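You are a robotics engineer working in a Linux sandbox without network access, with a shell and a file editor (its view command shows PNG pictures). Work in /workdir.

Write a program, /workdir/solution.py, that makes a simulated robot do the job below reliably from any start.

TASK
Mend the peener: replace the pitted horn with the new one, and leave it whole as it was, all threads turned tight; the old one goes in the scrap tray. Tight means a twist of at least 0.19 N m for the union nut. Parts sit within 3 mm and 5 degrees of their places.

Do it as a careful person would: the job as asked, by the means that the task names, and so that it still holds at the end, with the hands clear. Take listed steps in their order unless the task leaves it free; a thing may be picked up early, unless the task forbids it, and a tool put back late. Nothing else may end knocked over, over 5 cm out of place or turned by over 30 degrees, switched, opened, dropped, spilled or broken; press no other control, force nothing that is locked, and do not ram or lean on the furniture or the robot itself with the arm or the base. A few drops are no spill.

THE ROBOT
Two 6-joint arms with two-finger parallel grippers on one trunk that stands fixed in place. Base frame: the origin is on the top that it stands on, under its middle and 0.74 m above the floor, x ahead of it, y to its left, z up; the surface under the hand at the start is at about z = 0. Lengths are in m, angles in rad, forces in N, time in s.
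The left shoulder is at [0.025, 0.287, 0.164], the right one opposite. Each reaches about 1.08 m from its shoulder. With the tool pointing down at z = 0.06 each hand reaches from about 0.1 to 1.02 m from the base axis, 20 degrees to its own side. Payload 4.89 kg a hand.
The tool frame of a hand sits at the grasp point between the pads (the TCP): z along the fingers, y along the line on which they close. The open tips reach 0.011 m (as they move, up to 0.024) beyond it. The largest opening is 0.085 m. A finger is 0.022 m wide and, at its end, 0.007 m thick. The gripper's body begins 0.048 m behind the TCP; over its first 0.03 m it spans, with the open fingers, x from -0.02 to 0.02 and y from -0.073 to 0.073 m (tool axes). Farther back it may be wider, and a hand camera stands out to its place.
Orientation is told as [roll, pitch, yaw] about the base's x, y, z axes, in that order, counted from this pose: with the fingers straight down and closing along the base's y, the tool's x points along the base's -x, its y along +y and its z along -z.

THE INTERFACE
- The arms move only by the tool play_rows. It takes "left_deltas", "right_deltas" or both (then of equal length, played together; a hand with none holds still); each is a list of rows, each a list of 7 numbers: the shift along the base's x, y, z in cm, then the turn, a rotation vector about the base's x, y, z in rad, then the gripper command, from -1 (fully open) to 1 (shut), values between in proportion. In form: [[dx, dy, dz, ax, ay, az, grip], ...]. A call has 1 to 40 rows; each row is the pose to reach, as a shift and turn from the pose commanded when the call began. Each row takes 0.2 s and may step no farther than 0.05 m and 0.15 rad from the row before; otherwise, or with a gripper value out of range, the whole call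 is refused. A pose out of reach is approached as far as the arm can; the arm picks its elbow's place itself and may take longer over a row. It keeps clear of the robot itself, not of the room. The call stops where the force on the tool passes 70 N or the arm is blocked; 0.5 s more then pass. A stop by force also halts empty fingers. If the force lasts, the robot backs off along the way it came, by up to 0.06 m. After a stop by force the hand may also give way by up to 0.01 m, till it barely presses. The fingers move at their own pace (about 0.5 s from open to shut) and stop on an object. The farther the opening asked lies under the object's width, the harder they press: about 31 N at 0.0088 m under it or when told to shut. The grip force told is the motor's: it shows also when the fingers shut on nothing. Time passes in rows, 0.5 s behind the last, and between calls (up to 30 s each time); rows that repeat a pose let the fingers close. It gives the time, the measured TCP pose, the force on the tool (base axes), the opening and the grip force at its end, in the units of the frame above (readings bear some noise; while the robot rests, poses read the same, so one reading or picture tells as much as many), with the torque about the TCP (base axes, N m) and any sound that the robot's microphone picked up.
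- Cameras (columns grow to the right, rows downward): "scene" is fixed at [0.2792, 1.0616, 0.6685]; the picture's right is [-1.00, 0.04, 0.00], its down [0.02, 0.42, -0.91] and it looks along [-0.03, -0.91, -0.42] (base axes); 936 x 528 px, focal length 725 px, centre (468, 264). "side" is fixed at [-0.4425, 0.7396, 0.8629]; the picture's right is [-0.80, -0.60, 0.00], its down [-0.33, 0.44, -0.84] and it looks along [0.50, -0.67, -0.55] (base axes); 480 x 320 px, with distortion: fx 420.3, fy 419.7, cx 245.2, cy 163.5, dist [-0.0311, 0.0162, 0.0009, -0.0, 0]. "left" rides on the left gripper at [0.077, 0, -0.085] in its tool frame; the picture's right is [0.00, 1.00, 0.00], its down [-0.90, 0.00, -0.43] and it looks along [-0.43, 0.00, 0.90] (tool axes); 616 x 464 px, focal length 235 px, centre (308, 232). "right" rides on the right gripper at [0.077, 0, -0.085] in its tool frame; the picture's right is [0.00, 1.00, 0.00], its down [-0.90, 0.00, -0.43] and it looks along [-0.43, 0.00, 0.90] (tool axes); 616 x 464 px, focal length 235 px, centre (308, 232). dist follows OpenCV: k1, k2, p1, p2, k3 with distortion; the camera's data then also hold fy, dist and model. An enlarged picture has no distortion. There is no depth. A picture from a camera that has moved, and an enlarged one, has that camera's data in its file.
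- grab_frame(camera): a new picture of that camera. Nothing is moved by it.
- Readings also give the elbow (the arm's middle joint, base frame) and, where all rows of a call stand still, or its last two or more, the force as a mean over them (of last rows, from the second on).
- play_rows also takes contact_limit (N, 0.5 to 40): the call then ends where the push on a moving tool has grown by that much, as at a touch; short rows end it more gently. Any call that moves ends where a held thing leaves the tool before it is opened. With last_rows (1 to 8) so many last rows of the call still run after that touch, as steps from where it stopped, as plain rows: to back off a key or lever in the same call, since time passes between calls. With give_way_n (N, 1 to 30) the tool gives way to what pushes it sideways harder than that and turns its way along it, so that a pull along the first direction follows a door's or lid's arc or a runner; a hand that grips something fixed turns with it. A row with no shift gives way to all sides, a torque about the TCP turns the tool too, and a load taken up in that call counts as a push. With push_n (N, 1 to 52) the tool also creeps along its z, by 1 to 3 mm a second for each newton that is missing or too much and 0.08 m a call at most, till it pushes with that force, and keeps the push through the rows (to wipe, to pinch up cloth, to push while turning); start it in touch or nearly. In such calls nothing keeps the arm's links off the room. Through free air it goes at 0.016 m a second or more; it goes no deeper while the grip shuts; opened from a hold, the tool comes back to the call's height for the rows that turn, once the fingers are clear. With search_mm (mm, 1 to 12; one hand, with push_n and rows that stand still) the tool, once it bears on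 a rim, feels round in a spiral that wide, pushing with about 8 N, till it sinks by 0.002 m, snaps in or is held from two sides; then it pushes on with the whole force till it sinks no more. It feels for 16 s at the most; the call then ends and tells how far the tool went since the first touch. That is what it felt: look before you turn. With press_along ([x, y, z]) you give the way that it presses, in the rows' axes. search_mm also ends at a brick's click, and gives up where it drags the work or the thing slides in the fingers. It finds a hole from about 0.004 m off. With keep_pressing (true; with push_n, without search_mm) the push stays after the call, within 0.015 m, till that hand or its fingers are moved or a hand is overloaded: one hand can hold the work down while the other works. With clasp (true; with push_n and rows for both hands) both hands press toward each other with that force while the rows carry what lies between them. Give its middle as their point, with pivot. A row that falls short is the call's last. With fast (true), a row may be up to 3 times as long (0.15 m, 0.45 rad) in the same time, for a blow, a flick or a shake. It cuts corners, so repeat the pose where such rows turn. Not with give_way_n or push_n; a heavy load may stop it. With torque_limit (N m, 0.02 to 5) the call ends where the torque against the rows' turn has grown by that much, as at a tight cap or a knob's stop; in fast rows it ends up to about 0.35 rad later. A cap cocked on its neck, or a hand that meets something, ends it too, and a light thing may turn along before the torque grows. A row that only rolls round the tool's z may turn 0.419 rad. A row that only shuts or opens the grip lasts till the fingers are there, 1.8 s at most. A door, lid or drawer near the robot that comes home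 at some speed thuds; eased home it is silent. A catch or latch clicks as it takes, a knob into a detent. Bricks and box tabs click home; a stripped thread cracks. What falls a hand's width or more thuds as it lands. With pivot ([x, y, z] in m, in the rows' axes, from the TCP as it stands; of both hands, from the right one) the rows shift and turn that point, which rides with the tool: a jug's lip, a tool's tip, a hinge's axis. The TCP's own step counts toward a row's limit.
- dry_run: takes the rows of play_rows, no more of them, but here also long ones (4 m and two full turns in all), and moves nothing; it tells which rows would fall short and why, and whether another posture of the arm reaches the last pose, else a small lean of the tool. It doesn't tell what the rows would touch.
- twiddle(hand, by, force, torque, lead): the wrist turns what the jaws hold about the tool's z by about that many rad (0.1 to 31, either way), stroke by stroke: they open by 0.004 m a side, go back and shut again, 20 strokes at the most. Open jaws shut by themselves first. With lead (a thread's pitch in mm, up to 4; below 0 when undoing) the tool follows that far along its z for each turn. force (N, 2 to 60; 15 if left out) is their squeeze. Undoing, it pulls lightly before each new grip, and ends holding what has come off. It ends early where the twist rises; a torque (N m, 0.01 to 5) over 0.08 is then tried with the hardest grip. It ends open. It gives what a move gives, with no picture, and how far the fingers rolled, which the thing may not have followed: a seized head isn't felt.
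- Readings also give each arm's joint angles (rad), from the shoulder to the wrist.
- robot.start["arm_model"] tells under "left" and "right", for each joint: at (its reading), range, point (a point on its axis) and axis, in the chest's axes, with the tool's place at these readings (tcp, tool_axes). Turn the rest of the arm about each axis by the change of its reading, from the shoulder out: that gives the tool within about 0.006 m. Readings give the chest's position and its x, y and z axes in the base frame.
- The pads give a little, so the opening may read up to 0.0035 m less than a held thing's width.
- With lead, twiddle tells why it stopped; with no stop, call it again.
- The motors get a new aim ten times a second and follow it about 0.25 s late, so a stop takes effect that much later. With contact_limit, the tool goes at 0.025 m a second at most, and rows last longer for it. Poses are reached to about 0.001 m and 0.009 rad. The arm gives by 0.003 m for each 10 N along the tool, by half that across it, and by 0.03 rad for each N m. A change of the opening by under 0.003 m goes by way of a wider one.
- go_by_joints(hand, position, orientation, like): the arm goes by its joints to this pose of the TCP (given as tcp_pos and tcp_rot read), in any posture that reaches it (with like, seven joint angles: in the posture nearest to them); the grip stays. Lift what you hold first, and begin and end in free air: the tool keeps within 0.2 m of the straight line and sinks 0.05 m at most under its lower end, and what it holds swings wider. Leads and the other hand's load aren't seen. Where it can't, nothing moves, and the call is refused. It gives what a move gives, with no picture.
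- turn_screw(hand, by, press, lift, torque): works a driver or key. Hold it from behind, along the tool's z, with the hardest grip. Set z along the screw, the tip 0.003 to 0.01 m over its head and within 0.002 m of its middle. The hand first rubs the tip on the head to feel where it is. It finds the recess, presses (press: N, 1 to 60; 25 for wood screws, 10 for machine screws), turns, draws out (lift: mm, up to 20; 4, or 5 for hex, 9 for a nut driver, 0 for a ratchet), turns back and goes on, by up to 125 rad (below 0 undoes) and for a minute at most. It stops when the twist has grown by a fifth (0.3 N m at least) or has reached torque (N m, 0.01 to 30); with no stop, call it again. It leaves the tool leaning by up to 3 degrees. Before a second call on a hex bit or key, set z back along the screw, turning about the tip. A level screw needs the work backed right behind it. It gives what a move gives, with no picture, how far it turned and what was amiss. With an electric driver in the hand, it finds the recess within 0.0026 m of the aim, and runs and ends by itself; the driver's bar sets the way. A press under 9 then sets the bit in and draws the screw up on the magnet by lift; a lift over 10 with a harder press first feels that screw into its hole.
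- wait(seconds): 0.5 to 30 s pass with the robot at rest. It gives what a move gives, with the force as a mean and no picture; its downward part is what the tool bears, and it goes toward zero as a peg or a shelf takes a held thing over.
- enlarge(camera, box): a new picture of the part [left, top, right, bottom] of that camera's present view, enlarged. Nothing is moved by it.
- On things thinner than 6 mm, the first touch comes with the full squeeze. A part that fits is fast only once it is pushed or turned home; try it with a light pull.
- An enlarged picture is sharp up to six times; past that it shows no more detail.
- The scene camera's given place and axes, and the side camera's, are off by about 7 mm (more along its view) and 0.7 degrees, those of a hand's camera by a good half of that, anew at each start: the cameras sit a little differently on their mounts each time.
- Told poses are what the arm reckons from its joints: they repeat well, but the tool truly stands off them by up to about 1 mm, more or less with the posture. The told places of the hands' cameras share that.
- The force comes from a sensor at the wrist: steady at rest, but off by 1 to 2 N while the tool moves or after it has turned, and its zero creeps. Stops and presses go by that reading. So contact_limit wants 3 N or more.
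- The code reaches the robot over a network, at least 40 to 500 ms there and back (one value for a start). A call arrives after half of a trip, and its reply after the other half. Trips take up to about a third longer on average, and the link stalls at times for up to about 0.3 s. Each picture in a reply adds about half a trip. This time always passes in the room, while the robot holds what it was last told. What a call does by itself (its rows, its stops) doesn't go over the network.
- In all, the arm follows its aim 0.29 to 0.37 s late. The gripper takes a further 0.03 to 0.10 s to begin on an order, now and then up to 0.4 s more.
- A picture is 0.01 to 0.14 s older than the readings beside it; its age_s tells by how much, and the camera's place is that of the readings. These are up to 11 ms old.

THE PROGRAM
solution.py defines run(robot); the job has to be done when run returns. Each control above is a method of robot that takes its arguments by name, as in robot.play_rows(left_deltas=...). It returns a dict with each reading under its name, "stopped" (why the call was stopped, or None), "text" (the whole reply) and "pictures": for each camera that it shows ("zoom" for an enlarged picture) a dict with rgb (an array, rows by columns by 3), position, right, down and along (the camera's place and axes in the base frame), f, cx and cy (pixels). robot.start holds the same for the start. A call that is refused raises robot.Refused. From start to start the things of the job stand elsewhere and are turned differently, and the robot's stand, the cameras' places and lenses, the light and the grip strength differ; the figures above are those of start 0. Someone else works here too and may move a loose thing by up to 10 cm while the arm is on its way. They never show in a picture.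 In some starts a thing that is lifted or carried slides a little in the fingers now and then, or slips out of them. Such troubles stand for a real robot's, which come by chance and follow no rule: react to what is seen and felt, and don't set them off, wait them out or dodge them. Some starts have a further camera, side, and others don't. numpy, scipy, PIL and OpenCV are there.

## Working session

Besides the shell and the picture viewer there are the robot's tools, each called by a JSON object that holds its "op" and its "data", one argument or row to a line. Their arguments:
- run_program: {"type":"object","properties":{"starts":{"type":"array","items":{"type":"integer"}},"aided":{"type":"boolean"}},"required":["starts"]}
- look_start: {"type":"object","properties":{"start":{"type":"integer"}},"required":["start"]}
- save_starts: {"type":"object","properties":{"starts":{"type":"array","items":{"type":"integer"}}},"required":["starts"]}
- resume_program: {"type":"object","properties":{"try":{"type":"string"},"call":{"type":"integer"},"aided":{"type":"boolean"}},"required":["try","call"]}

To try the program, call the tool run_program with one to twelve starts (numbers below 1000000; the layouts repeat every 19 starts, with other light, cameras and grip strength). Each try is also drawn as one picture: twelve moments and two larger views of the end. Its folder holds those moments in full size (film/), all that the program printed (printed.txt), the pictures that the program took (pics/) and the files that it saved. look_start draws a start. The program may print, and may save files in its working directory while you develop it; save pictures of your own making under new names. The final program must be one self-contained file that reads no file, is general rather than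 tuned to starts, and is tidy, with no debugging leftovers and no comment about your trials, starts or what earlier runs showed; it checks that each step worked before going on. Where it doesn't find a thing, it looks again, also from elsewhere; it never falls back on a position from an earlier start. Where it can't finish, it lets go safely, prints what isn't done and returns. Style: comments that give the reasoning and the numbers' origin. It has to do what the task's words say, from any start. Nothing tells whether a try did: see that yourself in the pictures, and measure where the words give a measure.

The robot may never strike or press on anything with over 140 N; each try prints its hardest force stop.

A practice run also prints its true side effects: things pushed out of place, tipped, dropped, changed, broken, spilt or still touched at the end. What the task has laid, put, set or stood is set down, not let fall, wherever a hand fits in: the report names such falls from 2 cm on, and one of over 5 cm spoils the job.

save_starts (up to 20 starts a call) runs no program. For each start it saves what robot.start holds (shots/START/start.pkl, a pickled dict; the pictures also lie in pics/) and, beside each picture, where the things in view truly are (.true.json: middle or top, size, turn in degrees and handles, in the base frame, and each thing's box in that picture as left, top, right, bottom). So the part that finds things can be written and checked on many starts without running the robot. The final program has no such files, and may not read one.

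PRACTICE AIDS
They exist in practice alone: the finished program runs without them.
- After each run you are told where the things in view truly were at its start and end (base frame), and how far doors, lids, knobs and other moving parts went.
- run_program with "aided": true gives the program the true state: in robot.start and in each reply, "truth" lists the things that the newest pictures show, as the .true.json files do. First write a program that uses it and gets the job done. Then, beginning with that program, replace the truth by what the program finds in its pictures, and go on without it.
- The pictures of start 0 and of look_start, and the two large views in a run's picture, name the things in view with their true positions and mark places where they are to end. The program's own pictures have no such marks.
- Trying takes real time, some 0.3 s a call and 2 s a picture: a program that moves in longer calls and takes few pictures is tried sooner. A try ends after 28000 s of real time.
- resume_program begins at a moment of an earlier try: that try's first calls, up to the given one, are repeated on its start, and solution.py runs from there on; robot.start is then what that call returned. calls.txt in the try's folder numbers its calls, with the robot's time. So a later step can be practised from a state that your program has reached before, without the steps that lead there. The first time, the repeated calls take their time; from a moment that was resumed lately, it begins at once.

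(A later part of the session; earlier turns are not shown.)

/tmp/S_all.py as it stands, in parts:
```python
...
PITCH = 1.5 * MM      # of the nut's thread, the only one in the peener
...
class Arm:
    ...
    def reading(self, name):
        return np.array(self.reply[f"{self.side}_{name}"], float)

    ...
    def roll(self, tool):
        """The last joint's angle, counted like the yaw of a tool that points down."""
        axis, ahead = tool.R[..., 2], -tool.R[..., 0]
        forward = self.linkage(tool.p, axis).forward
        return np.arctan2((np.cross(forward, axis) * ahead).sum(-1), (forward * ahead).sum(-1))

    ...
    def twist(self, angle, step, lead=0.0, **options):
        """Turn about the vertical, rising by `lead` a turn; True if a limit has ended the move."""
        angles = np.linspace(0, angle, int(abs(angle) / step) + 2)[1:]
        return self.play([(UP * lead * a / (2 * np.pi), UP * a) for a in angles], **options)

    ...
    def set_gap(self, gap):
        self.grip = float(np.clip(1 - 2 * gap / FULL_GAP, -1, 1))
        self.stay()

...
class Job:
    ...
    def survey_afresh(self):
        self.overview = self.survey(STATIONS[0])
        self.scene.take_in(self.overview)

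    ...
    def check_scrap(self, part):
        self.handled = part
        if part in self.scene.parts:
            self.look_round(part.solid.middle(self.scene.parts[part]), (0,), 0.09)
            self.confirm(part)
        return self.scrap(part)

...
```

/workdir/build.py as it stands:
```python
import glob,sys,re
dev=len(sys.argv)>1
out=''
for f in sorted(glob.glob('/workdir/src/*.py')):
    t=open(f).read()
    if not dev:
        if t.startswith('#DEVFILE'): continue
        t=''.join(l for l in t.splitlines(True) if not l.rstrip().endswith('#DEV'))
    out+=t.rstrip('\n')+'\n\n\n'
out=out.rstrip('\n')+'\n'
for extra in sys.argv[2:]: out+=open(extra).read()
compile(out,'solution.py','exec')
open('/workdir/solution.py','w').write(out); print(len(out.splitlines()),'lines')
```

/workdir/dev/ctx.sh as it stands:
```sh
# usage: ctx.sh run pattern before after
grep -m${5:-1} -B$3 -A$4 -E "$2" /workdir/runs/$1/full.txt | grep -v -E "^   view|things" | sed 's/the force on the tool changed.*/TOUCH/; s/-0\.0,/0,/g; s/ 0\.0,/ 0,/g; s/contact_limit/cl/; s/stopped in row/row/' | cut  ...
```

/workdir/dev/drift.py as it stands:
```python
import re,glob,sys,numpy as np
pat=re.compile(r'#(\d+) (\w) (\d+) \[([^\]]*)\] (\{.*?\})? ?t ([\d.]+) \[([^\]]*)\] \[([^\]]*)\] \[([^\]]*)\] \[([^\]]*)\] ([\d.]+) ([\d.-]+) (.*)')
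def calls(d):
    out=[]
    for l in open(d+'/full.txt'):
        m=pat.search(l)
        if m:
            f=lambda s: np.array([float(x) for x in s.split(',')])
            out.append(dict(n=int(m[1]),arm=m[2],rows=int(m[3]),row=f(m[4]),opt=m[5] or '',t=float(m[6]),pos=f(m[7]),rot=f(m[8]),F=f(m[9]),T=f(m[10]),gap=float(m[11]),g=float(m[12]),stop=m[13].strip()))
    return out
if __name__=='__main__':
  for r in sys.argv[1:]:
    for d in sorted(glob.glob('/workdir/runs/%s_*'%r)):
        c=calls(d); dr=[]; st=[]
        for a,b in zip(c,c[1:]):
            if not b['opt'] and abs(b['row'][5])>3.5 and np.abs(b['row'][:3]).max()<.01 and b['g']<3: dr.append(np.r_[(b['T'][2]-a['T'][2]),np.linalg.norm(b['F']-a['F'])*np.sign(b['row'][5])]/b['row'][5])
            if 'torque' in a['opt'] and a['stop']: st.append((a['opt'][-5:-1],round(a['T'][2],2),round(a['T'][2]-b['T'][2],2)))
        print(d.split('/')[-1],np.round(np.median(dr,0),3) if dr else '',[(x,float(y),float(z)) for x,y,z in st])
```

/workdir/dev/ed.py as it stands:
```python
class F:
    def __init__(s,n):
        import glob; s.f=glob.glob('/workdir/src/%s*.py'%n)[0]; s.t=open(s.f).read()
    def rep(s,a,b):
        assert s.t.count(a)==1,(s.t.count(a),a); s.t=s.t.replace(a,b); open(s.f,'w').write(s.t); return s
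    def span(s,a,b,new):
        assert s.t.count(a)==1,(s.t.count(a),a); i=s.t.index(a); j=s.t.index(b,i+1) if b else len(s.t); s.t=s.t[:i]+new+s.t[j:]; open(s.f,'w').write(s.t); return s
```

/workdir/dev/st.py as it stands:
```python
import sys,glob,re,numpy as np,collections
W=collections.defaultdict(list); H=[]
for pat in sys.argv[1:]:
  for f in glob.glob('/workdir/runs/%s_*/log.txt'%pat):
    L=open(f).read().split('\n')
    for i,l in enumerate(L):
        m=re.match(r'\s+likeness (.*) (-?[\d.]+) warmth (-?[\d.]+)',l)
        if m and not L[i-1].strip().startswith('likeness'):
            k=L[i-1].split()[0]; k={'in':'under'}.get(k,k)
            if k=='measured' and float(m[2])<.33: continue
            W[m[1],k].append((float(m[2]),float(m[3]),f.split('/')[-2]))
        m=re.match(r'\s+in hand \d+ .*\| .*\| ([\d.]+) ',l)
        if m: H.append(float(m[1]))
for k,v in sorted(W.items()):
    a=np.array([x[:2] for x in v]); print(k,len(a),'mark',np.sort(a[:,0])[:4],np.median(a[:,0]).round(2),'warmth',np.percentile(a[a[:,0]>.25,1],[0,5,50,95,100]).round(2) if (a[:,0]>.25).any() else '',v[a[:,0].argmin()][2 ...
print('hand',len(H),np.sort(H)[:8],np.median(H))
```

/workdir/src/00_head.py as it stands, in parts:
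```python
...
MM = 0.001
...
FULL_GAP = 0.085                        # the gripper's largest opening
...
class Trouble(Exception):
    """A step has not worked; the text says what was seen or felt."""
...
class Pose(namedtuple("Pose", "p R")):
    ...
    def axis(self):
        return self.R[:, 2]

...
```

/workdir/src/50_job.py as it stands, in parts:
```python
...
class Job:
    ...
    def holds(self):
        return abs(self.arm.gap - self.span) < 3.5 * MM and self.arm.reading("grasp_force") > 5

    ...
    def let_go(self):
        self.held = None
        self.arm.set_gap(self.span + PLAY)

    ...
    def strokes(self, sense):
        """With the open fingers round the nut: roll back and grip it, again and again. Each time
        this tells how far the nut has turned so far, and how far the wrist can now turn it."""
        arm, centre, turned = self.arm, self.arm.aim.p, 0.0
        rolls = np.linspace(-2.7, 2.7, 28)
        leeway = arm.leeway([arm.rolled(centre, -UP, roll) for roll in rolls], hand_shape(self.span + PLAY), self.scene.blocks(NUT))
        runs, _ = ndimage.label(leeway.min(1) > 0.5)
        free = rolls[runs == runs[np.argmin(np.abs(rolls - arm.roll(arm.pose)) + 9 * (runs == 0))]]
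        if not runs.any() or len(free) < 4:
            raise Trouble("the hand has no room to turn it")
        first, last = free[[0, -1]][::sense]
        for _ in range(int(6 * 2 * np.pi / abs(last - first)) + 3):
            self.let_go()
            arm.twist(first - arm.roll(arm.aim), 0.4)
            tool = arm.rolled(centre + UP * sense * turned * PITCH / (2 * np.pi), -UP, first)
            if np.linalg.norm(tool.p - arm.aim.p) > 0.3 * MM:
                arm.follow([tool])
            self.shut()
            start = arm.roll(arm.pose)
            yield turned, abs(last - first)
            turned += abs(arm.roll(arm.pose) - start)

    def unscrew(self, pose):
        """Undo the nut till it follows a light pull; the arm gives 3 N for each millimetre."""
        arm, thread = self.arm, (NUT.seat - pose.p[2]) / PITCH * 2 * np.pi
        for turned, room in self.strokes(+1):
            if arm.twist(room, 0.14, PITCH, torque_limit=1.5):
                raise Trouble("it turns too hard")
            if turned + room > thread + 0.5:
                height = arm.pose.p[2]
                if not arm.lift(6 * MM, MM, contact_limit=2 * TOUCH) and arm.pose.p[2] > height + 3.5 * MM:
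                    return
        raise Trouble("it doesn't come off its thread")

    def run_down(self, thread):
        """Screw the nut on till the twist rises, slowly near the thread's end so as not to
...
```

```bash
cd /workdir/dev; sh ctx.sh 014_start102 "TROUBLE" 8 24 | cut -c1-215; grep -h "SOUND\|dry\|no way" ../runs/014_*/log.txt | cut -c1-200 | sort | uniq -c | sort -rn | head -20
```

```text
   #180 l 21 [0.0, 0, 10.5, 0, 0, 0, 0.66] {'cl': 20} t 393.1 [0.3904, 0.1796, 0.1434] [-0.004, 0.004, -1.831] [0.5, -0.7, -0.3] [0.1, 0.06, -0.02] 0.0259 33.9  
   TRUTH shot chamber [0.39, 0.179, 0.126] z[0.105, 0.147] y-67.0 t0
     in hand 2 0.75 [-0.3  0.2 -0. ] 0.0 deg | 0.68 [-0.   0.2 -0.6] 0.1 deg | 0.75 [-0.3  0.2 -0. ] 0.0 deg |
   #183 l 7 [-6.49, -12.81, 6.04, 0, 0, -0.26, 0.66]  t 397.0 [0.3252, 0.0514, 0.2048] [0.005, 0, -2.098] [0.7, -0.2, -0.2] [0.04, 0.1, -0.01] 0.0259 0.2  
   TRUTH shot chamber [0.325, 0.051, 0.187] z[0.166, 0.208] y-82.0 t0
     peener shift [0.0131 0.0527 0.3422] [0.3255 0.0509 0.    ]
TROUBLE putting on the shot chamber it is no longer in the fingers
== putting on the shot chamber 397.0 cpu 39
   #185 l 1 [0.0, 0, 0, 0, 0, 0, 0.05]  t 399.0 [0.3254, 0.0517, 0.2047] [0.005, 0, -2.098] [0.7, -0.2, 0.0] [0.05, 0.1, -0.01] 0.0408 0.0  
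   TRUTH shot chamber [0.326, 0.05, 0.121] z[0.1, 0.142] y-84.0 t0
   #187 l 17 [-10.55, 6.85, 15.56, 0, 0, 2.1, 0.05]  t 403.8 [0.2198, 0.1199, 0.3595] [0.003, 0.002, -0.002] [-0.4, 0.2, -2.8] [-0.01, -0.02, 0.01] 0.0408 0.2  
   #190 l 5 [16.01, -12.0, 0.01, 0, 0, 0, 0.05]  t 406.6 [0.3805, 0.0001, 0.3602] [0.0, 0.004, -0.002] [-1.1, -0.1, -2.5] [0.03, -0.11, 0.02] 0.0408 0.1  
   #193 l 6 [-18.01, -14.0, -0.01, 0, 0, 0, 0.05]  t 409.7 [0.1999, -0.1402, 0.3598] [0.0, -0.002, 0.0] [0.2, 0.9, -3.0] [-0.11, 0.07, 0.01] 0.0408 0.1  
  candidate shot chamber 0.5 [0.3255 0.0509 0.1227]
  candidate shot chamber 0.44 [0.198 0.285 0.024]
  candidate shot chamber 0.11 [ 0.3531 -0.1236  0.0098]
   #195 l 1 [0.0, 0, 0, 0, 0, 0, -1.0]  t 424.5 [0.2004, -0.1399, 0.3599] [-0.002, 0.002, 0.0] [0.0, 0.6, -2.2] [-0.07, 0.05, 0.01] 0.0848 0.0  
   #197 l 7 [12.55, 19.09, -16.72, 0, 0, 0.39, -1.0]  t 427.4 [0.3254, 0.0511, 0.1923] [-0.001, 0.002, 0.393] [-0.7, 0.8, -2.1] [-0.1, -0.06, 0.04] 0.0848 0.0  
   #200 l 13 [0.0, -0.01, 0.01, 0, 0, -1.57, -1.0]  t 432.1 [0.3252, 0.0508, 0.1928] [0.0, -0.003, -1.183] [0.2, -0.1, -0.3] [0.01, 0.03, 0.01] 0.0848 0.1  
  measured shot chamber mid [0.3261 0.0509 0.1202] foot 0.0995 tilt 0.0 bearing 143
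     likeness shot chamber 0.82 warmth 2.36
== putting on the union nut 432.1 cpu 56
  plan union nut left 0.01 lean 0
   #202 l 1 [0.0, 0, 0, 0, 0, 0, -0.43]  t 438.0 [0.3252, 0.0508, 0.1927] [0.0, -0.003, -1.182] [0.8, -0.3, -0.1] [0.05, 0.11, 0.01] 0.0608 0.1  
   #204 l 5 [-13.03, -0.59, -9.2, 0, 0, -0.13, -0.43]  t 440.4 [0.1945, 0.0453, 0.1011] [-0.001, -0.004, -1.309] [0.3, -0.6, -0.3] [0.08, 0.04, 0.0] 0.0608 0.1  
```

```bash
cd /workdir/dev; cat > gf.py <<'EOF'
from drift import *
for r in sys.argv[1:]:
    for d in sorted(glob.glob('/workdir/runs/%s_*'%r)):
        c=calls(d)
        for a,b,n in zip(c,c[1:],c[2:]):
            cmd=(1-b['row'][6])*.085/2
            if b['gap']>cmd+.004 and b['row'][6]==a['row'][6] and b['g']<.7*a['g']: print(d[-14:],b['n'],a['g'],b['g'],n['g'],a['gap'],b['gap'],n['gap'],n['row'][6]==b['row'][6])
EOF
python3 gf.py 011 012 013 014; sed -n 183,187p ../runs/014_start102/calls.txt | cut -c1-200
```

```text
s/014_start102 183 33.9 0.2 0.0 0.0259 0.0259 0.0408 False
183 397.0 s play_rows
184 397.4 s enlarge
185 399.0 s play_rows
186 399.4 s dry_run
187 403.8 s play_rows
```

```bash
cd /workdir; cat > solution.py <<'EOF'
def run(robot):
    robot.wait(seconds=2)
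EOF
```

```text
(no output)
```

{"op": "resume_program", "data": {
  "try": "013_start38",
  "call": 152,
  "aided": true
}}

```text
start 38: the program ran to its end; ended at 307 s after 1 calls; force stops 0; side effects: none; picture: runs/015_start38/film.png
truly, at the start (base frame, m): shot chamber middle [0.175, 0.0, 0.121], turned -90.0 degrees; union nut middle [0.175, 0.0, 0.092], turned -90.0 degrees; scrap tray top [0.245, -0.22, 0.004], turned -90.0 degrees; leaflet middle [0.452, 0.005, 0.133], turned -89.0 degrees; grease tub middle [0.545, -0.61, 0.045], turned -105.0 degrees; horn stand middle [0.235, 0.2, 0.015], turned -90.0 degrees; scrap tray middle [0.245, -0.22, 0.014], turned -90.0 degrees
truly, at the end (base frame, m):
```

```bash
cd /workdir/dev; cat > e31.py <<'EOF'
from ed import F
F('40').rep('''    # ---- kinematics''','''    @property
    def pinches(self):
        """Whether something keeps the fingers from shutting as far as they were told to."""
        return self.gap > (1 - self.grip) * FULL_GAP / 2 + 2.5 * MM

    # ---- kinematics''')
j=F('50')
j.rep('''        if not self.holds():
            raise Trouble("it is no longer in the fingers")''','''        if not self.arm.pinches:
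            raise Trouble("it is no longer in the fingers")''')
j.span('    def holds(self):','    def let_go','''    def holds(self):
        return self.held is not None and self.arm.pinches

    def shut(self):
        self.arm.set_gap(self.span - 12 * MM)   # 9 mm under its width give the whole force
        if abs(self.arm.gap - self.span) > 3.5 * MM:
            raise Trouble(f"the fingers have shut to {self.arm.gap / MM:.0f} mm, which isn't its width")

''')
j.rep('if self.held is None or not self.holds():','if not self.holds():')
j.rep('''        if self.held is not None and self.holds():
            try:''','''        if self.holds():
            try:''')
j.rep('if self.held is not None and self.holds():','if self.holds():')
j.span('    def run_down','    def pull_tight','''    def run_down(self, thread):
        """Screw the nut on till the twist rises, slowly near the thread's end so as not to
        overshoot, and tell how far it has turned. The nut runs on at 0.05 N m, and the sensor's zero
        wanders by up to 0.1 N m for each rad that the wrist rolls: so a stroke goes in pieces."""
        for turned, room in self.strokes(-1):
            while room > 0:
                quick = thread - 0.8 - turned
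                piece, step, limit = (min(quick, room, 1.4), 0.14, 0.3) if quick > 0.1 else (min(room, 0.5), 0.04, 0.16)
                start = self.arm.roll(self.arm.pose)
                if self.arm.twist(-piece, step, PITCH, torque_limit=limit):
                    return turned + start - self.arm.roll(self.arm.pose)
                turned, room = turned + piece, room - piece
        raise Trouble("it turns and turns without getting tight")

''')
j.rep('''        arm = self.arm
        self.let_go()
        zero = arm.reading("wrist_torque")[2]
''','''        arm = self.arm
        next(self.strokes(-1))
        self.let_go()
        zero = arm.reading("wrist_torque")[2]
''')
EOF
python3 e31.py; grep -n "def pull_tight" -A18 ../src/50_job.py; grep -h -B3 -A3 "turned 0.44" ../runs/014_start103/full.txt | cut -c1-200;  grep -h -B12 "turned 24" ../runs/014_start101/full.txt | cut -c1-250
```

```text
485:    def pull_tight(self):
486-        """Turn the held nut in small steps up to the twist wanted, and let go. The twist is what
487-        the wrist's reading falls by when the fingers open, which is free of the sensor's zero."""
488-        arm = self.arm
489-        next(self.strokes(-1))
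490-        self.let_go()
491-        zero = arm.reading("wrist_torque")[2]
492-        self.shut()
493-        for _ in range(35):
494-            arm.twist(-0.02, 0.03)
495-            note("     twist %.3f roll %.3f" % (arm.reading("wrist_torque")[2] - zero, arm.roll(arm.pose)))  #DEV
496-            if arm.reading("wrist_torque")[2] - zero > TIGHT:
497-                break
498-        loaded = arm.reading("wrist_torque")[2]
499-        self.let_go()
500-        return loaded - arm.reading("wrist_torque")[2]
501-
502-    # ---- the steps; each tells whether it is done
503-
   #368 l 2 [0.0, 0.0, 0.0, 0.0, 0.0, 0.44, -0.43]  t 661.3 [0.2252, -0.0495, 0.1025] [0.003, 0.0, 1.747] [0.2, 0.0, 0.1] [-0.01, 0.03, -0.01] 0.0608 0.1  
   #369 l 1 [-0.07, 0.02, -0.01, 0.0, -0.0, -0.0, -0.43]  t 662.3 [0.2241, -0.0493, 0.1024] [0.004, 0.0, 1.743] [0.2, -0.1, -0.1] [0.01, 0.03, 0.0] 0.0608 0.2  
   #370 l 1 [0.0, 0.0, 0.0, 0.0, 0.0, 0.0, 0.19]  t 663.4 [0.2247, -0.049, 0.1029] [0.002, 0.0, 1.743] [2.8, 0.4, 0.7] [0.01, 0.0, -0.03] 0.0464 30.6  
     turned 0.44 of 0.00
   #371 l 1 [0.0, 0.0, 0.0, 0.0, 0.0, 0.0, -0.43]  t 664.7 [0.2243, -0.049, 0.1027] [0.002, 0.0, 1.743] [0.5, 0.1, -0.1] [-0.02, 0.05, -0.01] 0.0611 0.0  
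   #372 l 1 [0.0, 0.0, 0.0, 0.0, 0.0, 0.0, 0.19]  t 665.9 [0.2246, -0.0489, 0.1031] [0.0, 0.0, 1.743] [1.6, 0.2, 0.7] [0.0, -0.11, -0.01] 0.0464 30.8  
   #373 l 1 [-0.0, -0.0, -0.0, -0.0, -0.0, -0.02, 0.19]  t 666.8 [0.2246, -0.0488, 0.1031] [0.0, 0.0, 1.726] [0.7, -0.1, -0.1] [0.04, 0.03, 0.11] 0.0464 31.1  
   #247 l 14 [0.0, 0.0, 0.0, 0.0, 0.0, 5.4, -0.43]  t 536.5 [0.2249, 0.0504, 0.1032] [0.007, 0.002, 1.883] [-0.2, -0.1, 0.0] [0.01, -0.02, -0.01] 0.0609 0.1  
   #248 l 1 [0.0, 0.0, 0.0, 0.0, 0.0, 0.0, 0.19]  t 538.0 [0.2249, 0.0503, 0.1036] [0.003, 0.002, 1.883] [2.6, 1.4, 0.8] [-0.02, -0.16, -0.01] 0.0467 39.9  
   #249 l 20 [-0.0, -0.0, -0.07, -0.0, -0.0, -2.73, 0.19] {'torque_limit': 0.25} t 543.3 [0.2248, 0.05, 0.103] [0.004, 0.002, -0.84] [3.7, 6.8, 1.2] [-0.68, -0.01, 0.15] 0.0467 39.7  
   TRUTH union nut [0.225, 0.05, 0.092] z[0.072, 0.112] y60.0 t0
   #250 l 38 [-0.0, -0.0, -0.04, -0.0, -0.0, -1.5, 0.19] {'torque_limit': 0.16} t 547.5 [0.2247, 0.05, 0.1029] [0.003, 0.001, -1.325] [-0.2, 0.1, 0.1] [0.02, -0.05, -0.14] 0.0467 39.9 stopped in row 13 (left hand): the torque grew by the amount asked
   TRUTH union nut [0.225, 0.05, 0.092] z[0.072, 0.112] y32.0 t0
   #251 l 1 [0.0, 0.0, 0.0, 0.0, 0.0, 0.0, -0.43]  t 548.8 [0.2247, 0.05, 0.1029] [0.004, 0.002, -1.312] [-0.3, -0.3, -0.6] [0.07, -0.04, 0.01] 0.0612 0.1  
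   TRUTH union nut [0.225, 0.05, 0.092] z[0.072, 0.112] y33.0 t0
   #252 l 9 [0.0, 0.0, 0.0, 0.0, 0.0, 3.21, -0.43]  t 551.7 [0.2248, 0.0501, 0.1025] [0.002, -0.002, 1.892] [0.2, -5.5, -1.8] [0.65, 0.09, -0.1] 0.0612 0.1  
   #253 l 1 [-0.05, -0.02, -0.01, 0.0, -0.0, 0.0, -0.43]  t 552.9 [0.2241, 0.05, 0.1025] [0.005, -0.002, 1.89] [0.7, -5.3, -1.9] [0.62, 0.15, -0.09] 0.0612 0.0  
   #254 l 1 [0.0, 0.0, 0.0, 0.0, 0.0, 0.0, 0.19]  t 554.3 [0.2249, 0.05, 0.1028] [-0.005, 0.0, 1.892] [3.5, -4.5, -0.7] [0.67, 0.19, -0.08] 0.0464 40.4  
   TRUTH union nut [0.225, 0.05, 0.092] z[0.072, 0.112] y32.0 t0
     turned 24.81 of 25.13
```

```bash
cd /workdir/dev; cat > e32.py <<'EOF'
from ed import F
j=F('50')
j.rep('''        """With the open fingers round the nut: roll back and grip it, again and again. Each time
        this tells how far the nut has turned so far, and how far the wrist can now turn it."""''','''        """With the fingers round the nut: open them and roll back, again and again. Each time
        this tells how far the nut has turned so far, and how far the wrist can now turn it."""''')
j.rep('''            self.shut()
            start = arm.roll(arm.pose)
''','''            start = arm.roll(arm.pose)
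''')
j.rep('''in self.strokes(+1):
''','''in self.strokes(+1):
            self.shut()
''')
j.rep('''in self.strokes(-1):
''','''in self.strokes(-1):
            self.shut()
''')
j.rep('thread - 0.8 - turned','thread - 2 - turned')
j.rep('''        next(self.strokes(-1))
        self.let_go()
''','''        next(self.strokes(-1))
''')
j.rep('Turn the held nut in small steps up to the twist wanted, and let go. The twist is what\n        the wrist','Turn the nut in small steps up to the twist wanted, and let go. The twist is what\n        the wrist')
EOF
python3 e32.py; python3 -W error::RuntimeWarning mock.py 0 2>&1 | tail -6; cd ..; python3 build.py dev
```

```text
  plan union nut left 0.00 lean 0
     turned 23.63 of 25.13
     twist 0.400 roll 2.680
The union nut is down, and has taken a twist of 0.40 N m.
== checking on the pitted horn 417.8000000000004 cpu 20
END 425.6000000000004
1710 lines
```

{"op": "run_program", "data": {
  "starts": [103,108,109,110,111,112,113,114,115,116,117,118],
  "aided": true
}}

```text
start 103: the program ran to its end; ended at 527 s after 290 calls; force stops 0; side effects: none; picture: runs/016_start103/film.png
truly, at the start (base frame, m): horn middle [0.277, 0.19, 0.011], turned 98.0 degrees; shot chamber middle [0.225, -0.05, 0.121], turned -90.0 degrees; union nut middle [0.225, -0.05, 0.092], turned -90.0 degrees; scrap tray top [0.295, -0.27, 0.004], turned -90.0 degrees; leaflet middle [0.485, 0.004, 0.133], turned -88.0 degrees; grease tub middle [0.595, -0.66, 0.045], turned -105.0 degrees; sleeve carton middle [0.59, 0.53, 0.03], turned -83.0 degrees
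truly, at the end (base frame, m): guide sleeve middle [0.225, -0.049, 0.089], turned -91.0 degrees; shot chamber middle [0.225, -0.05, 0.121], turned -90.0 degrees; union nut middle [0.225, -0.05, 0.092], turned 30.0 degrees; pitted horn middle [0.29, -0.28, 0.016], turned 11.0 degrees; scrap tray top [0.295, -0.27, 0.004], turned -90.0 degrees; scrap tray middle [0.295, -0.27, 0.014], turned -90.0 degrees; leaflet middle [0.485, 0.004, 0.133], turned -88.0 degrees
The union nut is down, and has taken a twist of 0.31 N m.
The peener is mended, and the pitted horn is in the scrap tray.

start 108: the program ran to its end; ended at 496 s after 287 calls; force stops 0; side effects: none; picture: runs/016_start108/film.png
truly, at the start (base frame, m): horn middle [0.115, 0.133, 0.028], turned -161.0 degrees; shot chamber middle [0.175, 0.0, 0.121], turned -90.0 degrees; union nut middle [0.175, 0.0, 0.092], turned -90.0 degrees; scrap tray top [0.245, -0.22, 0.004], turned -90.0 degrees; leaflet middle [0.46, 0.001, 0.133], turned -83.0 degrees; scrap tray middle [0.245, -0.22, 0.014], turned -90.0 degrees
truly, at the end (base frame, m): horn middle [0.175, 0.0, 0.093], turned -161.0 degrees; guide sleeve middle [0.175, 0.0, 0.089], turned -90.0 degrees; shot chamber middle [0.175, 0.0, 0.121], turned -90.0 degrees; union nut middle [0.175, 0.0, 0.092], turned 14.0 degrees; pitted horn middle [0.244, -0.207, 0.015], turned -171.0 degrees; scrap tray top [0.245, -0.22, 0.004], turned -90.0 degrees; scrap tray middle [0.245, -0.22, 0.014], turned -90.0 degrees; leaflet middle [0.46, 0.001, 0.133], turned -83.0 degrees
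The union nut is down, and has taken a twist of 0.29 N m.
The peener is mended, and the pitted horn is in the scrap tray.

start 109: the program ran to its end; ended at 528 s after 286 calls; force stops 0; side effects: none; picture: runs/016_start109/film.png
truly, at the start (base frame, m): horn middle [0.323, 0.269, 0.042], turned -137.0 degrees; shot chamber middle [0.325, 0.05, 0.121], turned -90.0 degrees; union nut middle [0.325, 0.05, 0.092], turned -90.0 degrees; pitted horn middle [0.325, 0.05, 0.093], turned -90.0 degrees; scrap tray top [0.395, -0.17, 0.004], turned -90.0 degrees; leaflet middle [0.604, -0.009, 0.133], turned -86.0 degrees; scrap tray middle [0.395, -0.17, 0.014], turned -90.0 degrees
truly, at the end (base frame, m): horn middle [0.325, 0.05, 0.093], turned -167.0 degrees; shot chamber middle [0.325, 0.049, 0.121], turned -105.0 degrees; union nut middle [0.325, 0.05, 0.092], turned 28.0 degrees; pitted horn middle [0.395, -0.163, 0.015], turned 26.0 degrees; scrap tray top [0.395, -0.17, 0.004], turned -90.0 degrees; scrap tray middle [0.395, -0.17, 0.014], turned -90.0 degrees; leaflet middle [0.604, -0.009, 0.133], turned -86.0 degrees; horn stand middle [0.306, 0.231, 0.015], turned -74.0 degrees
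The union nut is down, and has taken a twist of 0.31 N m.
The peener is mended, and the pitted horn is in the scrap tray.

start 110: the program ran to its end; ended at 504 s after 284 calls; force stops 0; side effects: none; picture: runs/016_start110/film.png
truly, at the start (base frame, m): horn middle [0.223, 0.124, 0.028], turned -79.0 degrees; shot chamber middle [0.275, 0.0, 0.121], turned -90.0 degrees; union nut middle [0.275, 0.0, 0.092], turned -90.0 degrees; scrap tray top [0.345, -0.22, 0.004], turned -90.0 degrees; leaflet middle [0.536, -0.063, 0.133], turned -93.0 degrees; horn stand middle [0.335, 0.2, 0.015], turned -90.0 degrees; scrap tray middle [0.345, -0.22, 0.014], turned -90.0 degrees
truly, at the end (base frame, m): horn middle [0.275, 0.0, 0.093], turned -94.0 degrees; shot chamber middle [0.275, -0.001, 0.121], turned -104.0 degrees; union nut middle [0.275, 0.0, 0.092], turned 11.0 degrees; pitted horn middle [0.356, -0.222, 0.015], turned -64.0 degrees; scrap tray top [0.345, -0.22, 0.004], turned -90.0 degrees; scrap tray middle [0.345, -0.22, 0.014], turned -90.0 degrees; leaflet middle [0.536, -0.063, 0.133], turned -93.0 degrees
The union nut is down, and has taken a twist of 0.33 N m.
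The peener is mended, and the pitted horn is in the scrap tray.

start 111: the program ran to its end; ended at 475 s after 284 calls; force stops 0; side effects: none; picture: runs/016_start111/film.png
truly, at the start (base frame, m): horn middle [0.321, 0.127, 0.028], turned -96.0 degrees; shot chamber middle [0.275, 0.0, 0.121], turned -90.0 degrees; union nut middle [0.275, 0.0, 0.092], turned -90.0 degrees; scrap tray top [0.345, -0.22, 0.004], turned -90.0 degrees; leaflet middle [0.557, 0.111, 0.133], turned -103.0 degrees; scrap tray middle [0.345, -0.22, 0.014], turned -90.0 degrees; horn stand middle [0.261, 0.18, 0.015], turned -78.0 degrees
truly, at the end (base frame, m): horn middle [0.275, 0.0, 0.093], turned -111.0 degrees; shot chamber middle [0.275, -0.001, 0.121], turned -91.0 degrees; union nut middle [0.275, 0.0, 0.092], turned 13.0 degrees; pitted horn middle [0.356, -0.216, 0.016], turned -79.0 degrees; scrap tray top [0.345, -0.22, 0.004], turned -90.0 degrees; scrap tray middle [0.345, -0.22, 0.014], turned -90.0 degrees; leaflet middle [0.557, 0.111, 0.133], turned -103.0 degrees
The union nut is down, and has taken a twist of 0.30 N m.
The peener is mended, and the pitted horn is in the scrap tray.

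start 112: the program ran to its end; ended at 608 s after 306 calls; force stops 0; side effects: none; picture: runs/016_start112/film.png
truly, at the start (base frame, m): horn middle [0.325, -0.117, 0.011], turned 7.0 degrees; shot chamber middle [0.325, 0.0, 0.121], turned -90.0 degrees; union nut middle [0.325, 0.0, 0.092], turned -90.0 degrees; scrap tray top [0.395, -0.22, 0.004], turned -90.0 degrees; leaflet middle [0.609, -0.009, 0.133], turned -95.0 degrees; horn stand middle [0.385, 0.2, 0.015], turned -90.0 degrees; scrap tray middle [0.395, -0.22, 0.014], turned -90.0 degrees; grease tub middle [0.695, -0.61, 0.045], turned -105.0 degrees
truly, at the end (base frame, m): horn middle [0.325, 0.0, 0.093], turned 154.0 degrees; guide sleeve middle [0.325, 0.0, 0.089], turned -90.0 degrees; shot chamber middle [0.325, -0.001, 0.121], turned -90.0 degrees; union nut middle [0.325, 0.0, 0.092], turned 12.0 degrees; pitted horn middle [0.407, -0.226, 0.016], turned 73.0 degrees; scrap tray top [0.395, -0.22, 0.004], turned -90.0 degrees; scrap tray middle [0.395, -0.22, 0.014], turned -90.0 degrees; leaflet middle [0.609, -0.009, 0.133], turned -95.0 degrees
The union nut is down, and has taken a twist of 0.31 N m.
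The peener is mended, and the pitted horn is in the scrap tray.

start 113: the program ran to its end; ended at 607 s after 292 calls; force stops 0; side effects: none; picture: runs/016_start113/film.png
truly, at the start (base frame, m): horn middle [0.132, 0.122, 0.028], turned 39.0 degrees; shot chamber middle [0.125, 0.05, 0.121], turned -90.0 degrees; union nut middle [0.125, 0.05, 0.092], turned -90.0 degrees; scrap tray top [0.195, -0.17, 0.004], turned -90.0 degrees; leaflet middle [0.376, -0.057, 0.133], turned -91.0 degrees; scrap tray middle [0.195, -0.17, 0.014], turned -90.0 degrees; sleeve carton middle [0.49, 0.63, 0.03], turned -83.0 degrees; horn stand middle [0.185, 0.25, 0.015], turned -90.0 degrees
truly, at the end (base frame, m): horn middle [0.125, 0.05, 0.093], turned 24.0 degrees; shot chamber middle [0.125, 0.05, 0.121], turned -90.0 degrees; union nut middle [0.125, 0.05, 0.092], turned 18.0 degrees; pitted horn middle [0.205, -0.181, 0.016], turned -152.0 degrees; scrap tray top [0.195, -0.17, 0.004], turned -90.0 degrees; scrap tray middle [0.195, -0.17, 0.014], turned -90.0 degrees; leaflet middle [0.376, -0.057, 0.133], turned -91.0 degrees
The union nut is down, and has taken a twist of 0.36 N m.
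The peener is mended, and the pitted horn is in the scrap tray.

start 114: the program ran to its end; ended at 531 s after 298 calls; force stops 0; side effects: none; picture: runs/016_start114/film.png
truly, at the start (base frame, m): horn middle [0.083, -0.033, 0.028], turned -90.0 degrees; shot chamber middle [0.175, 0.0, 0.121], turned -90.0 degrees; union nut middle [0.175, 0.0, 0.092], turned -90.0 degrees; scrap tray top [0.245, -0.22, 0.004], turned -90.0 degrees; leaflet middle [0.452, 0.005, 0.133], turned -89.0 degrees; grease tub middle [0.545, -0.61, 0.045], turned -105.0 degrees; horn stand middle [0.235, 0.2, 0.015], turned -90.0 degrees
truly, at the end (base frame, m): horn middle [0.175, 0.0, 0.093], turned -78.0 degrees; guide sleeve middle [0.175, 0.0, 0.089], turned -92.0 degrees; shot chamber middle [0.176, 0.0, 0.121], turned -90.0 degrees; union nut middle [0.175, 0.0, 0.092], turned 18.0 degrees; pitted horn middle [0.244, -0.208, 0.015], turned 9.0 degrees; scrap tray top [0.245, -0.22, 0.004], turned -90.0 degrees; scrap tray middle [0.245, -0.22, 0.014], turned -90.0 degrees; leaflet middle [0.452, 0.005, 0.133], turned -89.0 degrees
While taking off the union nut: the part has slipped out of the fingers.
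The union nut is down, and has taken a twist of 0.35 N m.
The peener is mended, and the pitted horn is in the scrap tray.

start 115: the program ran to its end; ended at 579 s after 315 calls; force stops 0; side effects: none; picture: runs/016_start115/film.png
truly, at the start (base frame, m): horn middle [0.096, -0.204, 0.011], turned 177.0 degrees; shot chamber middle [0.125, -0.05, 0.121], turned -90.0 degrees; union nut middle [0.125, -0.05, 0.092], turned -90.0 degrees; scrap tray top [0.195, -0.27, 0.004], turned -90.0 degrees; leaflet middle [0.429, -0.06, 0.133], turned -83.0 degrees; grease tub middle [0.495, -0.66, 0.045], turned -105.0 degrees; horn stand middle [0.185, 0.15, 0.015], turned -90.0 degrees; scrap tray middle [0.195, -0.27, 0.014], turned -90.0 degrees
truly, at the end (base frame, m): horn middle [0.125, -0.05, 0.093], turned 177.0 degrees; shot chamber middle [0.126, -0.05, 0.121], turned -90.0 degrees; union nut middle [0.125, -0.05, 0.092], turned 3.0 degrees; pitted horn middle [0.189, -0.28, 0.016], turned 11.0 degrees; scrap tray top [0.195, -0.27, 0.004], turned -90.0 degrees; scrap tray middle [0.195, -0.27, 0.014], turned -90.0 degrees; leaflet middle [0.429, -0.06, 0.133], turned -83.0 degrees
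The union nut is down, and has taken a twist of 0.35 N m.
The peener is mended, and the pitted horn is in the scrap tray.

start 116: the program ran to its end; ended at 582 s after 319 calls; force stops 0; side effects: none; picture: runs/016_start116/film.png
truly, at the start (base frame, m): horn middle [0.264, 0.176, 0.011], turned 61.0 degrees; shot chamber middle [0.225, 0.05, 0.121], turned -90.0 degrees; union nut middle [0.225, 0.05, 0.092], turned -90.0 degrees; scrap tray top [0.295, -0.17, 0.004], turned -90.0 degrees; leaflet middle [0.505, -0.043, 0.133], turned -87.0 degrees; scrap tray middle [0.295, -0.17, 0.014], turned -90.0 degrees
truly, at the end (base frame, m): horn middle [0.225, 0.05, 0.093], turned -87.0 degrees; guide sleeve middle [0.225, 0.05, 0.089], turned -106.0 degrees; shot chamber middle [0.225, 0.05, 0.121], turned -90.0 degrees; union nut middle [0.225, 0.05, 0.092], turned 20.0 degrees; pitted horn middle [0.292, -0.158, 0.016], turned -163.0 degrees; scrap tray top [0.295, -0.17, 0.004], turned -90.0 degrees; scrap tray middle [0.295, -0.17, 0.014], turned -90.0 degrees; leaflet middle [0.505, -0.043, 0.133], turned -87.0 degrees
While putting on the guide sleeve: it isn't where it was.
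The union nut is down, and has taken a twist of 0.33 N m.
The peener is mended, and the pitted horn is in the scrap tray.

start 117: the program ran to its end; ended at 514 s after 284 calls; force stops 0; side effects: none; picture: runs/016_start117/film.png
truly, at the start (base frame, m): horn middle [0.338, -0.025, 0.028], turned 19.0 degrees; shot chamber middle [0.275, 0.05, 0.121], turned -90.0 degrees; union nut middle [0.275, 0.05, 0.092], turned -90.0 degrees; scrap tray top [0.345, -0.17, 0.004], turned -90.0 degrees; leaflet middle [0.536, -0.048, 0.133], turned -83.0 degrees; scrap tray middle [0.345, -0.17, 0.014], turned -90.0 degrees; grease tub middle [0.645, -0.56, 0.045], turned -105.0 degrees; sleeve carton middle [0.64, 0.63, 0.03], turned -83.0 degrees; horn stand middle [0.335, 0.25, 0.015], turned -90.0 degrees
truly, at the end (base frame, m): horn middle [0.275, 0.05, 0.093], turned 19.0 degrees; shot chamber middle [0.275, 0.051, 0.121], turned -90.0 degrees; union nut middle [0.275, 0.05, 0.092], turned 12.0 degrees; pitted horn middle [0.356, -0.169, 0.016], turned -76.0 degrees; scrap tray top [0.345, -0.17, 0.004], turned -90.0 degrees; scrap tray middle [0.345, -0.17, 0.014], turned -90.0 degrees; leaflet middle [0.536, -0.048, 0.133], turned -83.0 degrees
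The union nut is down, and has taken a twist of 0.31 N m.
The peener is mended, and the pitted horn is in the scrap tray.

start 118: the program ran to its end; ended at 500 s after 287 calls; force stops 0; side effects: none; picture: runs/016_start118/film.png
truly, at the start (base frame, m): horn middle [0.293, 0.273, 0.028], turned 102.0 degrees; shot chamber middle [0.175, 0.15, 0.121], turned -90.0 degrees; union nut middle [0.175, 0.15, 0.092], turned -90.0 degrees; scrap tray top [0.245, -0.07, 0.004], turned -90.0 degrees; leaflet middle [0.442, 0.117, 0.133], turned -86.0 degrees; sleeve carton middle [0.54, 0.73, 0.03], turned -83.0 degrees; horn stand middle [0.235, 0.35, 0.015], turned -90.0 degrees; scrap tray middle [0.245, -0.07, 0.014], turned -90.0 degrees
truly, at the end (base frame, m): horn middle [0.175, 0.15, 0.093], turned 73.0 degrees; guide sleeve middle [0.175, 0.15, 0.089], turned -90.0 degrees; shot chamber middle [0.175, 0.151, 0.121], turned -90.0 degrees; union nut middle [0.175, 0.15, 0.092], turned 8.0 degrees; pitted horn middle [0.242, -0.059, 0.016], turned -165.0 degrees; scrap tray top [0.245, -0.07, 0.004], turned -90.0 degrees; scrap tray middle [0.245, -0.07, 0.014], turned -90.0 degrees; leaflet middle [0.442, 0.117, 0.133], turned -86.0 degrees
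The union nut is down, and has taken a twist of 0.35 N m.
The peener is mended, and the pitted horn is in the scrap tray.
```

```bash
cd /workdir/dev; sh ctx.sh 016_start116 "TROUBLE" 8 16 | cut -c1-190; echo; sh ctx.sh 016_start114 "TROUBLE" 4 16 | cut -c1-190; python3 st.py 014 016; grep -h "on the rim" ../runs/01[46]*/log.txt | wc -l;  grep  "on the rim" ../runs/01[46]*/log.txt | cut -c9-; grep -h "seated at" ../runs/01[46]*/log.txt | awk '{print $3}' | sort -n | sed -n '1p;$p'; grep -h "rests at" ../runs/01[46]*/log.txt | awk '{print $3}' | sort -n | sed -n '1,2p;$p'
```

```text
     moved [-0.0582  0.0623  0.    ]
     likeness guide sleeve 0.81 warmth 0.37
   #168 l 15 [-0.01, -0.01, -7.0, 0, 0, 0, -0.14] {'cl': 5} t 322.9 [0.3299, -0.0447, 0.0316] [0.002, 0.004, -2.882] [0.5, -0.3, 0.4] [0.05, 0.08, 0.01] 0.0488 0.2  
   TRUTH guide sleeve [0.329, 0.044, 0.011] z[0.0, 0.022] y-91.0 t0
     moved [1.5709 5.0534 0.    ]
     likeness guide sleeve 0.11 warmth 0.02
TROUBLE putting on the guide sleeve it isn't where it was
== putting on the guide sleeve 322.9 cpu 48
   #170 l 1 [0.0, 0, 0, 0, 0, 0, -0.14]  t 324.2 [0.3299, -0.0447, 0.0316] [0.002, 0.004, -2.882] [0.5, -0.2, 0.0] [0.04, 0.08, 0.0] 0.0488 0.1  
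   #171 l 5 [0.0, 0, 7.0, 0, 0, 0, -0.14]  t 326.0 [0.3298, -0.0448, 0.1013] [0.004, 0.003, -2.881] [0.8, -0.7, -0.4] [0.12, 0.13, -0.03] 0.0488 0.0  
   #173 l 24 [-10.97, 16.49, 25.84, 0, 0, 2.88, -0.14]  t 331.7 [0.2198, 0.1201, 0.3605] [-0.002, 0, 0.005] [-2.3, 0.8, -0.8] [0.02, -0.35, -0.2] 0.0488 0.0  
   #176 l 5 [16.01, -12.0, -0.01, 0, 0, 0, -0.14]  t 333.8 [0.3803, -0.0003, 0.3598] [0.0, 0.003, 0.002] [-3.3, 0.8, -0.8] [-0.03, -0.45, -0.18] 0.0488 0.0  
   #179 l 6 [-18.01, -13.99, 0.01, 0, 0, 0, -0.14]  t 336.1 [0.1996, -0.1401, 0.3599] [0.0, -0.002, 0.005] [-2.6, 0.5, -0.7] [0.04, -0.36, -0.17] 0.0488 0.0  
  candidate guide sleeve 0.5 [0.3285 0.045  0.024 ]
  candidate guide sleeve 0.41 [0.261 0.177 0.024]
  candidate guide sleeve 0.29 [0.1743 0.0927 0.0106]
  candidate guide sleeve 0.26 [0.174  0.0082 0.0141]
   #181 l 1 [0.0, 0, 0, 0, 0, 0, -1.0]  t 350.1 [0.2, -0.14, 0.36] [-0.002, 0.002, 0.005] [-2.0, 1.0, -0.9] [-0.02, -0.28, -0.18] 0.085 0.0  
   #183 l 8 [12.86, 18.5, -26.6, 0, 0, 0.39, -1.0]  t 352.8 [0.3286, 0.0455, 0.0942] [0.005, 0.004, 0.391] [-3.2, 0.4, -0.7] [0.09, -0.47, -0.21] 0.085 0.0  

   #67 l 1 [0.06, 0.07, -0.17, 0, 0, 0, 0.19]  t 155.8 [0.1196, -0.1352, 0.1338] [0.0, 0, 1.309] [-0.2, -1.0, -0.5] [0.13, -0.02, 0.01] 0.0467 31.0  
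   TRUTH union nut [0.119, -0.136, 0.123] z[0.103, 0.143] y-8.0 t0
   #68 l 25 [0, 0, -9.89, 0, 0, 0, 0.19] {'cl': 5} t 158.8 [0.1205, -0.1347, 0.0935] [0.0, 0.002, 1.309] [0.2, -0.1, -0.3] [0.01, 0.02, 0.0] 0.0347 0.1 row 12 (left hand): the held thing lef
   TRUTH union nut [0.119, -0.135, 0.02] z[0.0, 0.039] y-3.0 t0
TROUBLE taking off the union nut the part has slipped out of the fingers
== taking off the union nut 158.8 cpu 31
   #69 l 1 [0.0, 0, 0, 0, 0, 0, -0.43]  t 159.9 [0.1205, -0.1347, 0.0935] [0.0, 0.002, 1.309] [0.3, -0.1, -0.6] [0.0, 0.05, 0.0] 0.0607 0.0  
   #71 l 11 [9.95, 25.47, 26.65, 0, 0, -1.31, -0.43]  t 163.0 [0.2195, 0.1199, 0.3602] [-0.002, -0.003, 0.0] [-0.2, -3.2, 1.2] [0.39, 0.02, -0.03] 0.0607 0.1  
   #74 l 5 [16.02, -12.0, -0.01, 0, 0, 0, -0.43]  t 165.0 [0.3806, -0.0003, 0.3606] [0.002, 0.002, 0.0] [-0.2, -3.2, 1.5] [0.36, 0.01, 0.0] 0.0607 0.1  
   #77 l 6 [-18.02, -13.99, -0.02, 0, 0, 0, -0.43]  t 167.2 [0.1999, -0.1401, 0.36] [0.002, -0.002, 0.002] [0.0, -3.0, 1.4] [0.36, 0.07, 0.0] 0.0607 0.1  
  candidate union nut 0.58 [ 0.119  -0.1341  0.0192]
  candidate union nut 0.32 [ 0.1352 -0.0222  0.0371]
  candidate union nut 0.32 [0.1353 0.0238 0.0368]
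  candidate union nut 0.23 [0.1751 0.0012 0.1215]
   #79 l 1 [0.0, 0, 0, 0, 0, 0, -1.0]  t 179.4 [0.2002, -0.1398, 0.3601] [0.0, 0, 0.002] [0.4, -3.1, 1.5] [0.36, 0.12, 0.0] 0.0851 0.0  
   #81 l 7 [-8.09, 0.59, -26.58, 0, 0, 0, -1.0]  t 181.8 [0.1188, -0.134, 0.0949] [0.002, 0, 0.002] [0.1, -3.4, 1.6] [0.4, 0.06, 0.0] 0.0851 0.1  
('guide sleeve', 'measured') 2 mark [0.76 0.77] 0.76 warmth [0.44 0.44 0.45 0.47 0.47] 014_start104
('guide sleeve', 'moved') 73 mark [0.11 0.6  0.61 0.67] 0.76 warmth [0.35 0.39 0.46 0.5  0.52] 016_start116
('guide sleeve', 'peener') 72 mark [0.42 0.43 0.44 0.45] 0.63 warmth [0.41 0.45 0.47 0.49 0.5 ] 014_start102
('guide sleeve', 'under') 23 mark [0.36 0.4  0.41 0.46] 0.58 warmth [0.38 0.43 0.46 0.47 0.47] 014_start38
('new horn', 'measured') 24 mark [0.49 0.52 0.53 0.53] 0.63 warmth [0.15 0.16 0.25 0.36 0.37] 014_start26
('new horn', 'moved') 54 mark [0.42 0.5  0.51 0.51] 0.6 warmth [0.1  0.12 0.32 0.41 0.43] 016_start103
('new horn', 'peener') 24 mark [0.35 0.48 0.48 0.52] 0.6 warmth [0.3  0.31 0.36 0.44 0.46] 014_start105
('new horn', 'under') 24 mark [0.41 0.46 0.5  0.51] 0.56 warmth [0.33 0.34 0.4  0.43 0.45] 014_start105
('pitted horn', 'moved') 48 mark [0.54 0.57 0.57 0.58] 0.71 warmth [0.68 0.69 0.75 1.1  1.13] 016_start112
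('pitted horn', 'peener') 48 mark [0.37 0.42 0.45 0.48] 0.64 warmth [0.53 0.59 0.66 0.7  0.71] 014_start51
('shot chamber', 'measured') 1 mark [0.82] 0.82 warmth [2.36 2.36 2.36 2.36 2.36] 014_start102
('shot chamber', 'moved') 72 mark [0.73 0.73 0.75 0.76] 0.8 warmth [0.97 1.26 1.85 2.45 2.52] 014_start38
('shot chamber', 'peener') 71 mark [0.7  0.71 0.71 0.73] 0.8 warmth [0.85 1.03 1.51 2.58 2.65] 014_start38
('shot chamber', 'under') 24 mark [0.61 0.65 0.69 0.71] 0.76 warmth [1.11 1.19 1.84 2.26 2.28] 014_start102
('union nut', 'measured') 4 mark [0.57 0.62 0.74 0.75] 0.68 warmth [0.12 0.12 0.19 0.24 0.24] 014_start104
('union nut', 'moved') 73 mark [0.44 0.45 0.46 0.46] 0.59 warmth [0.17 0.2  0.26 0.3  0.35] 016_start108
('union nut', 'peener') 151 mark [0.47 0.47 0.47 0.48] 0.57 warmth [0.14 0.16 0.29 0.31 0.36] 016_start117
hand 482 [0.47 0.49 0.49 0.5  0.5  0.51 0.51 0.51] 0.68
0
-0.9
2.1
-2.9
-2.6
2.0
```

```bash
cd /workdir/dev; cat > e33.py <<'EOF'
from ed import F
j=F('50')
j.rep('''cheapest first. A round part may be turned any way about its axis."""''','''cheapest first. A round part may be turned any way about its axis, but is rather left as it was."""''')
j.rep('''            prices = price + slants ** 2 + 3 * skews
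''','''            prices = price + slants ** 2 + 3 * skews
            prices[1:] += 0.02
''')
j.rep('''    def check_scrap(self, part):
        self.handled = part
''','''    def check_scrap(self, part):
        """The horn or the tray may have been moved since."""
        self.handled = part
        self.survey_afresh()
''')
EOF
python3 e33.py; python3 -W error::RuntimeWarning mock.py 0 2>&1 | tail -3; cd ..; python3 build.py dev dev/x_odd.py
```

```text
    warmth = np.min([np.where(view.shows(grid), view.warmth(grid), np.inf) for view in views], 0)
                              ^^^^^^^^^^
AttributeError: 'NoneType' object has no attribute 'shows'
1738 lines
```

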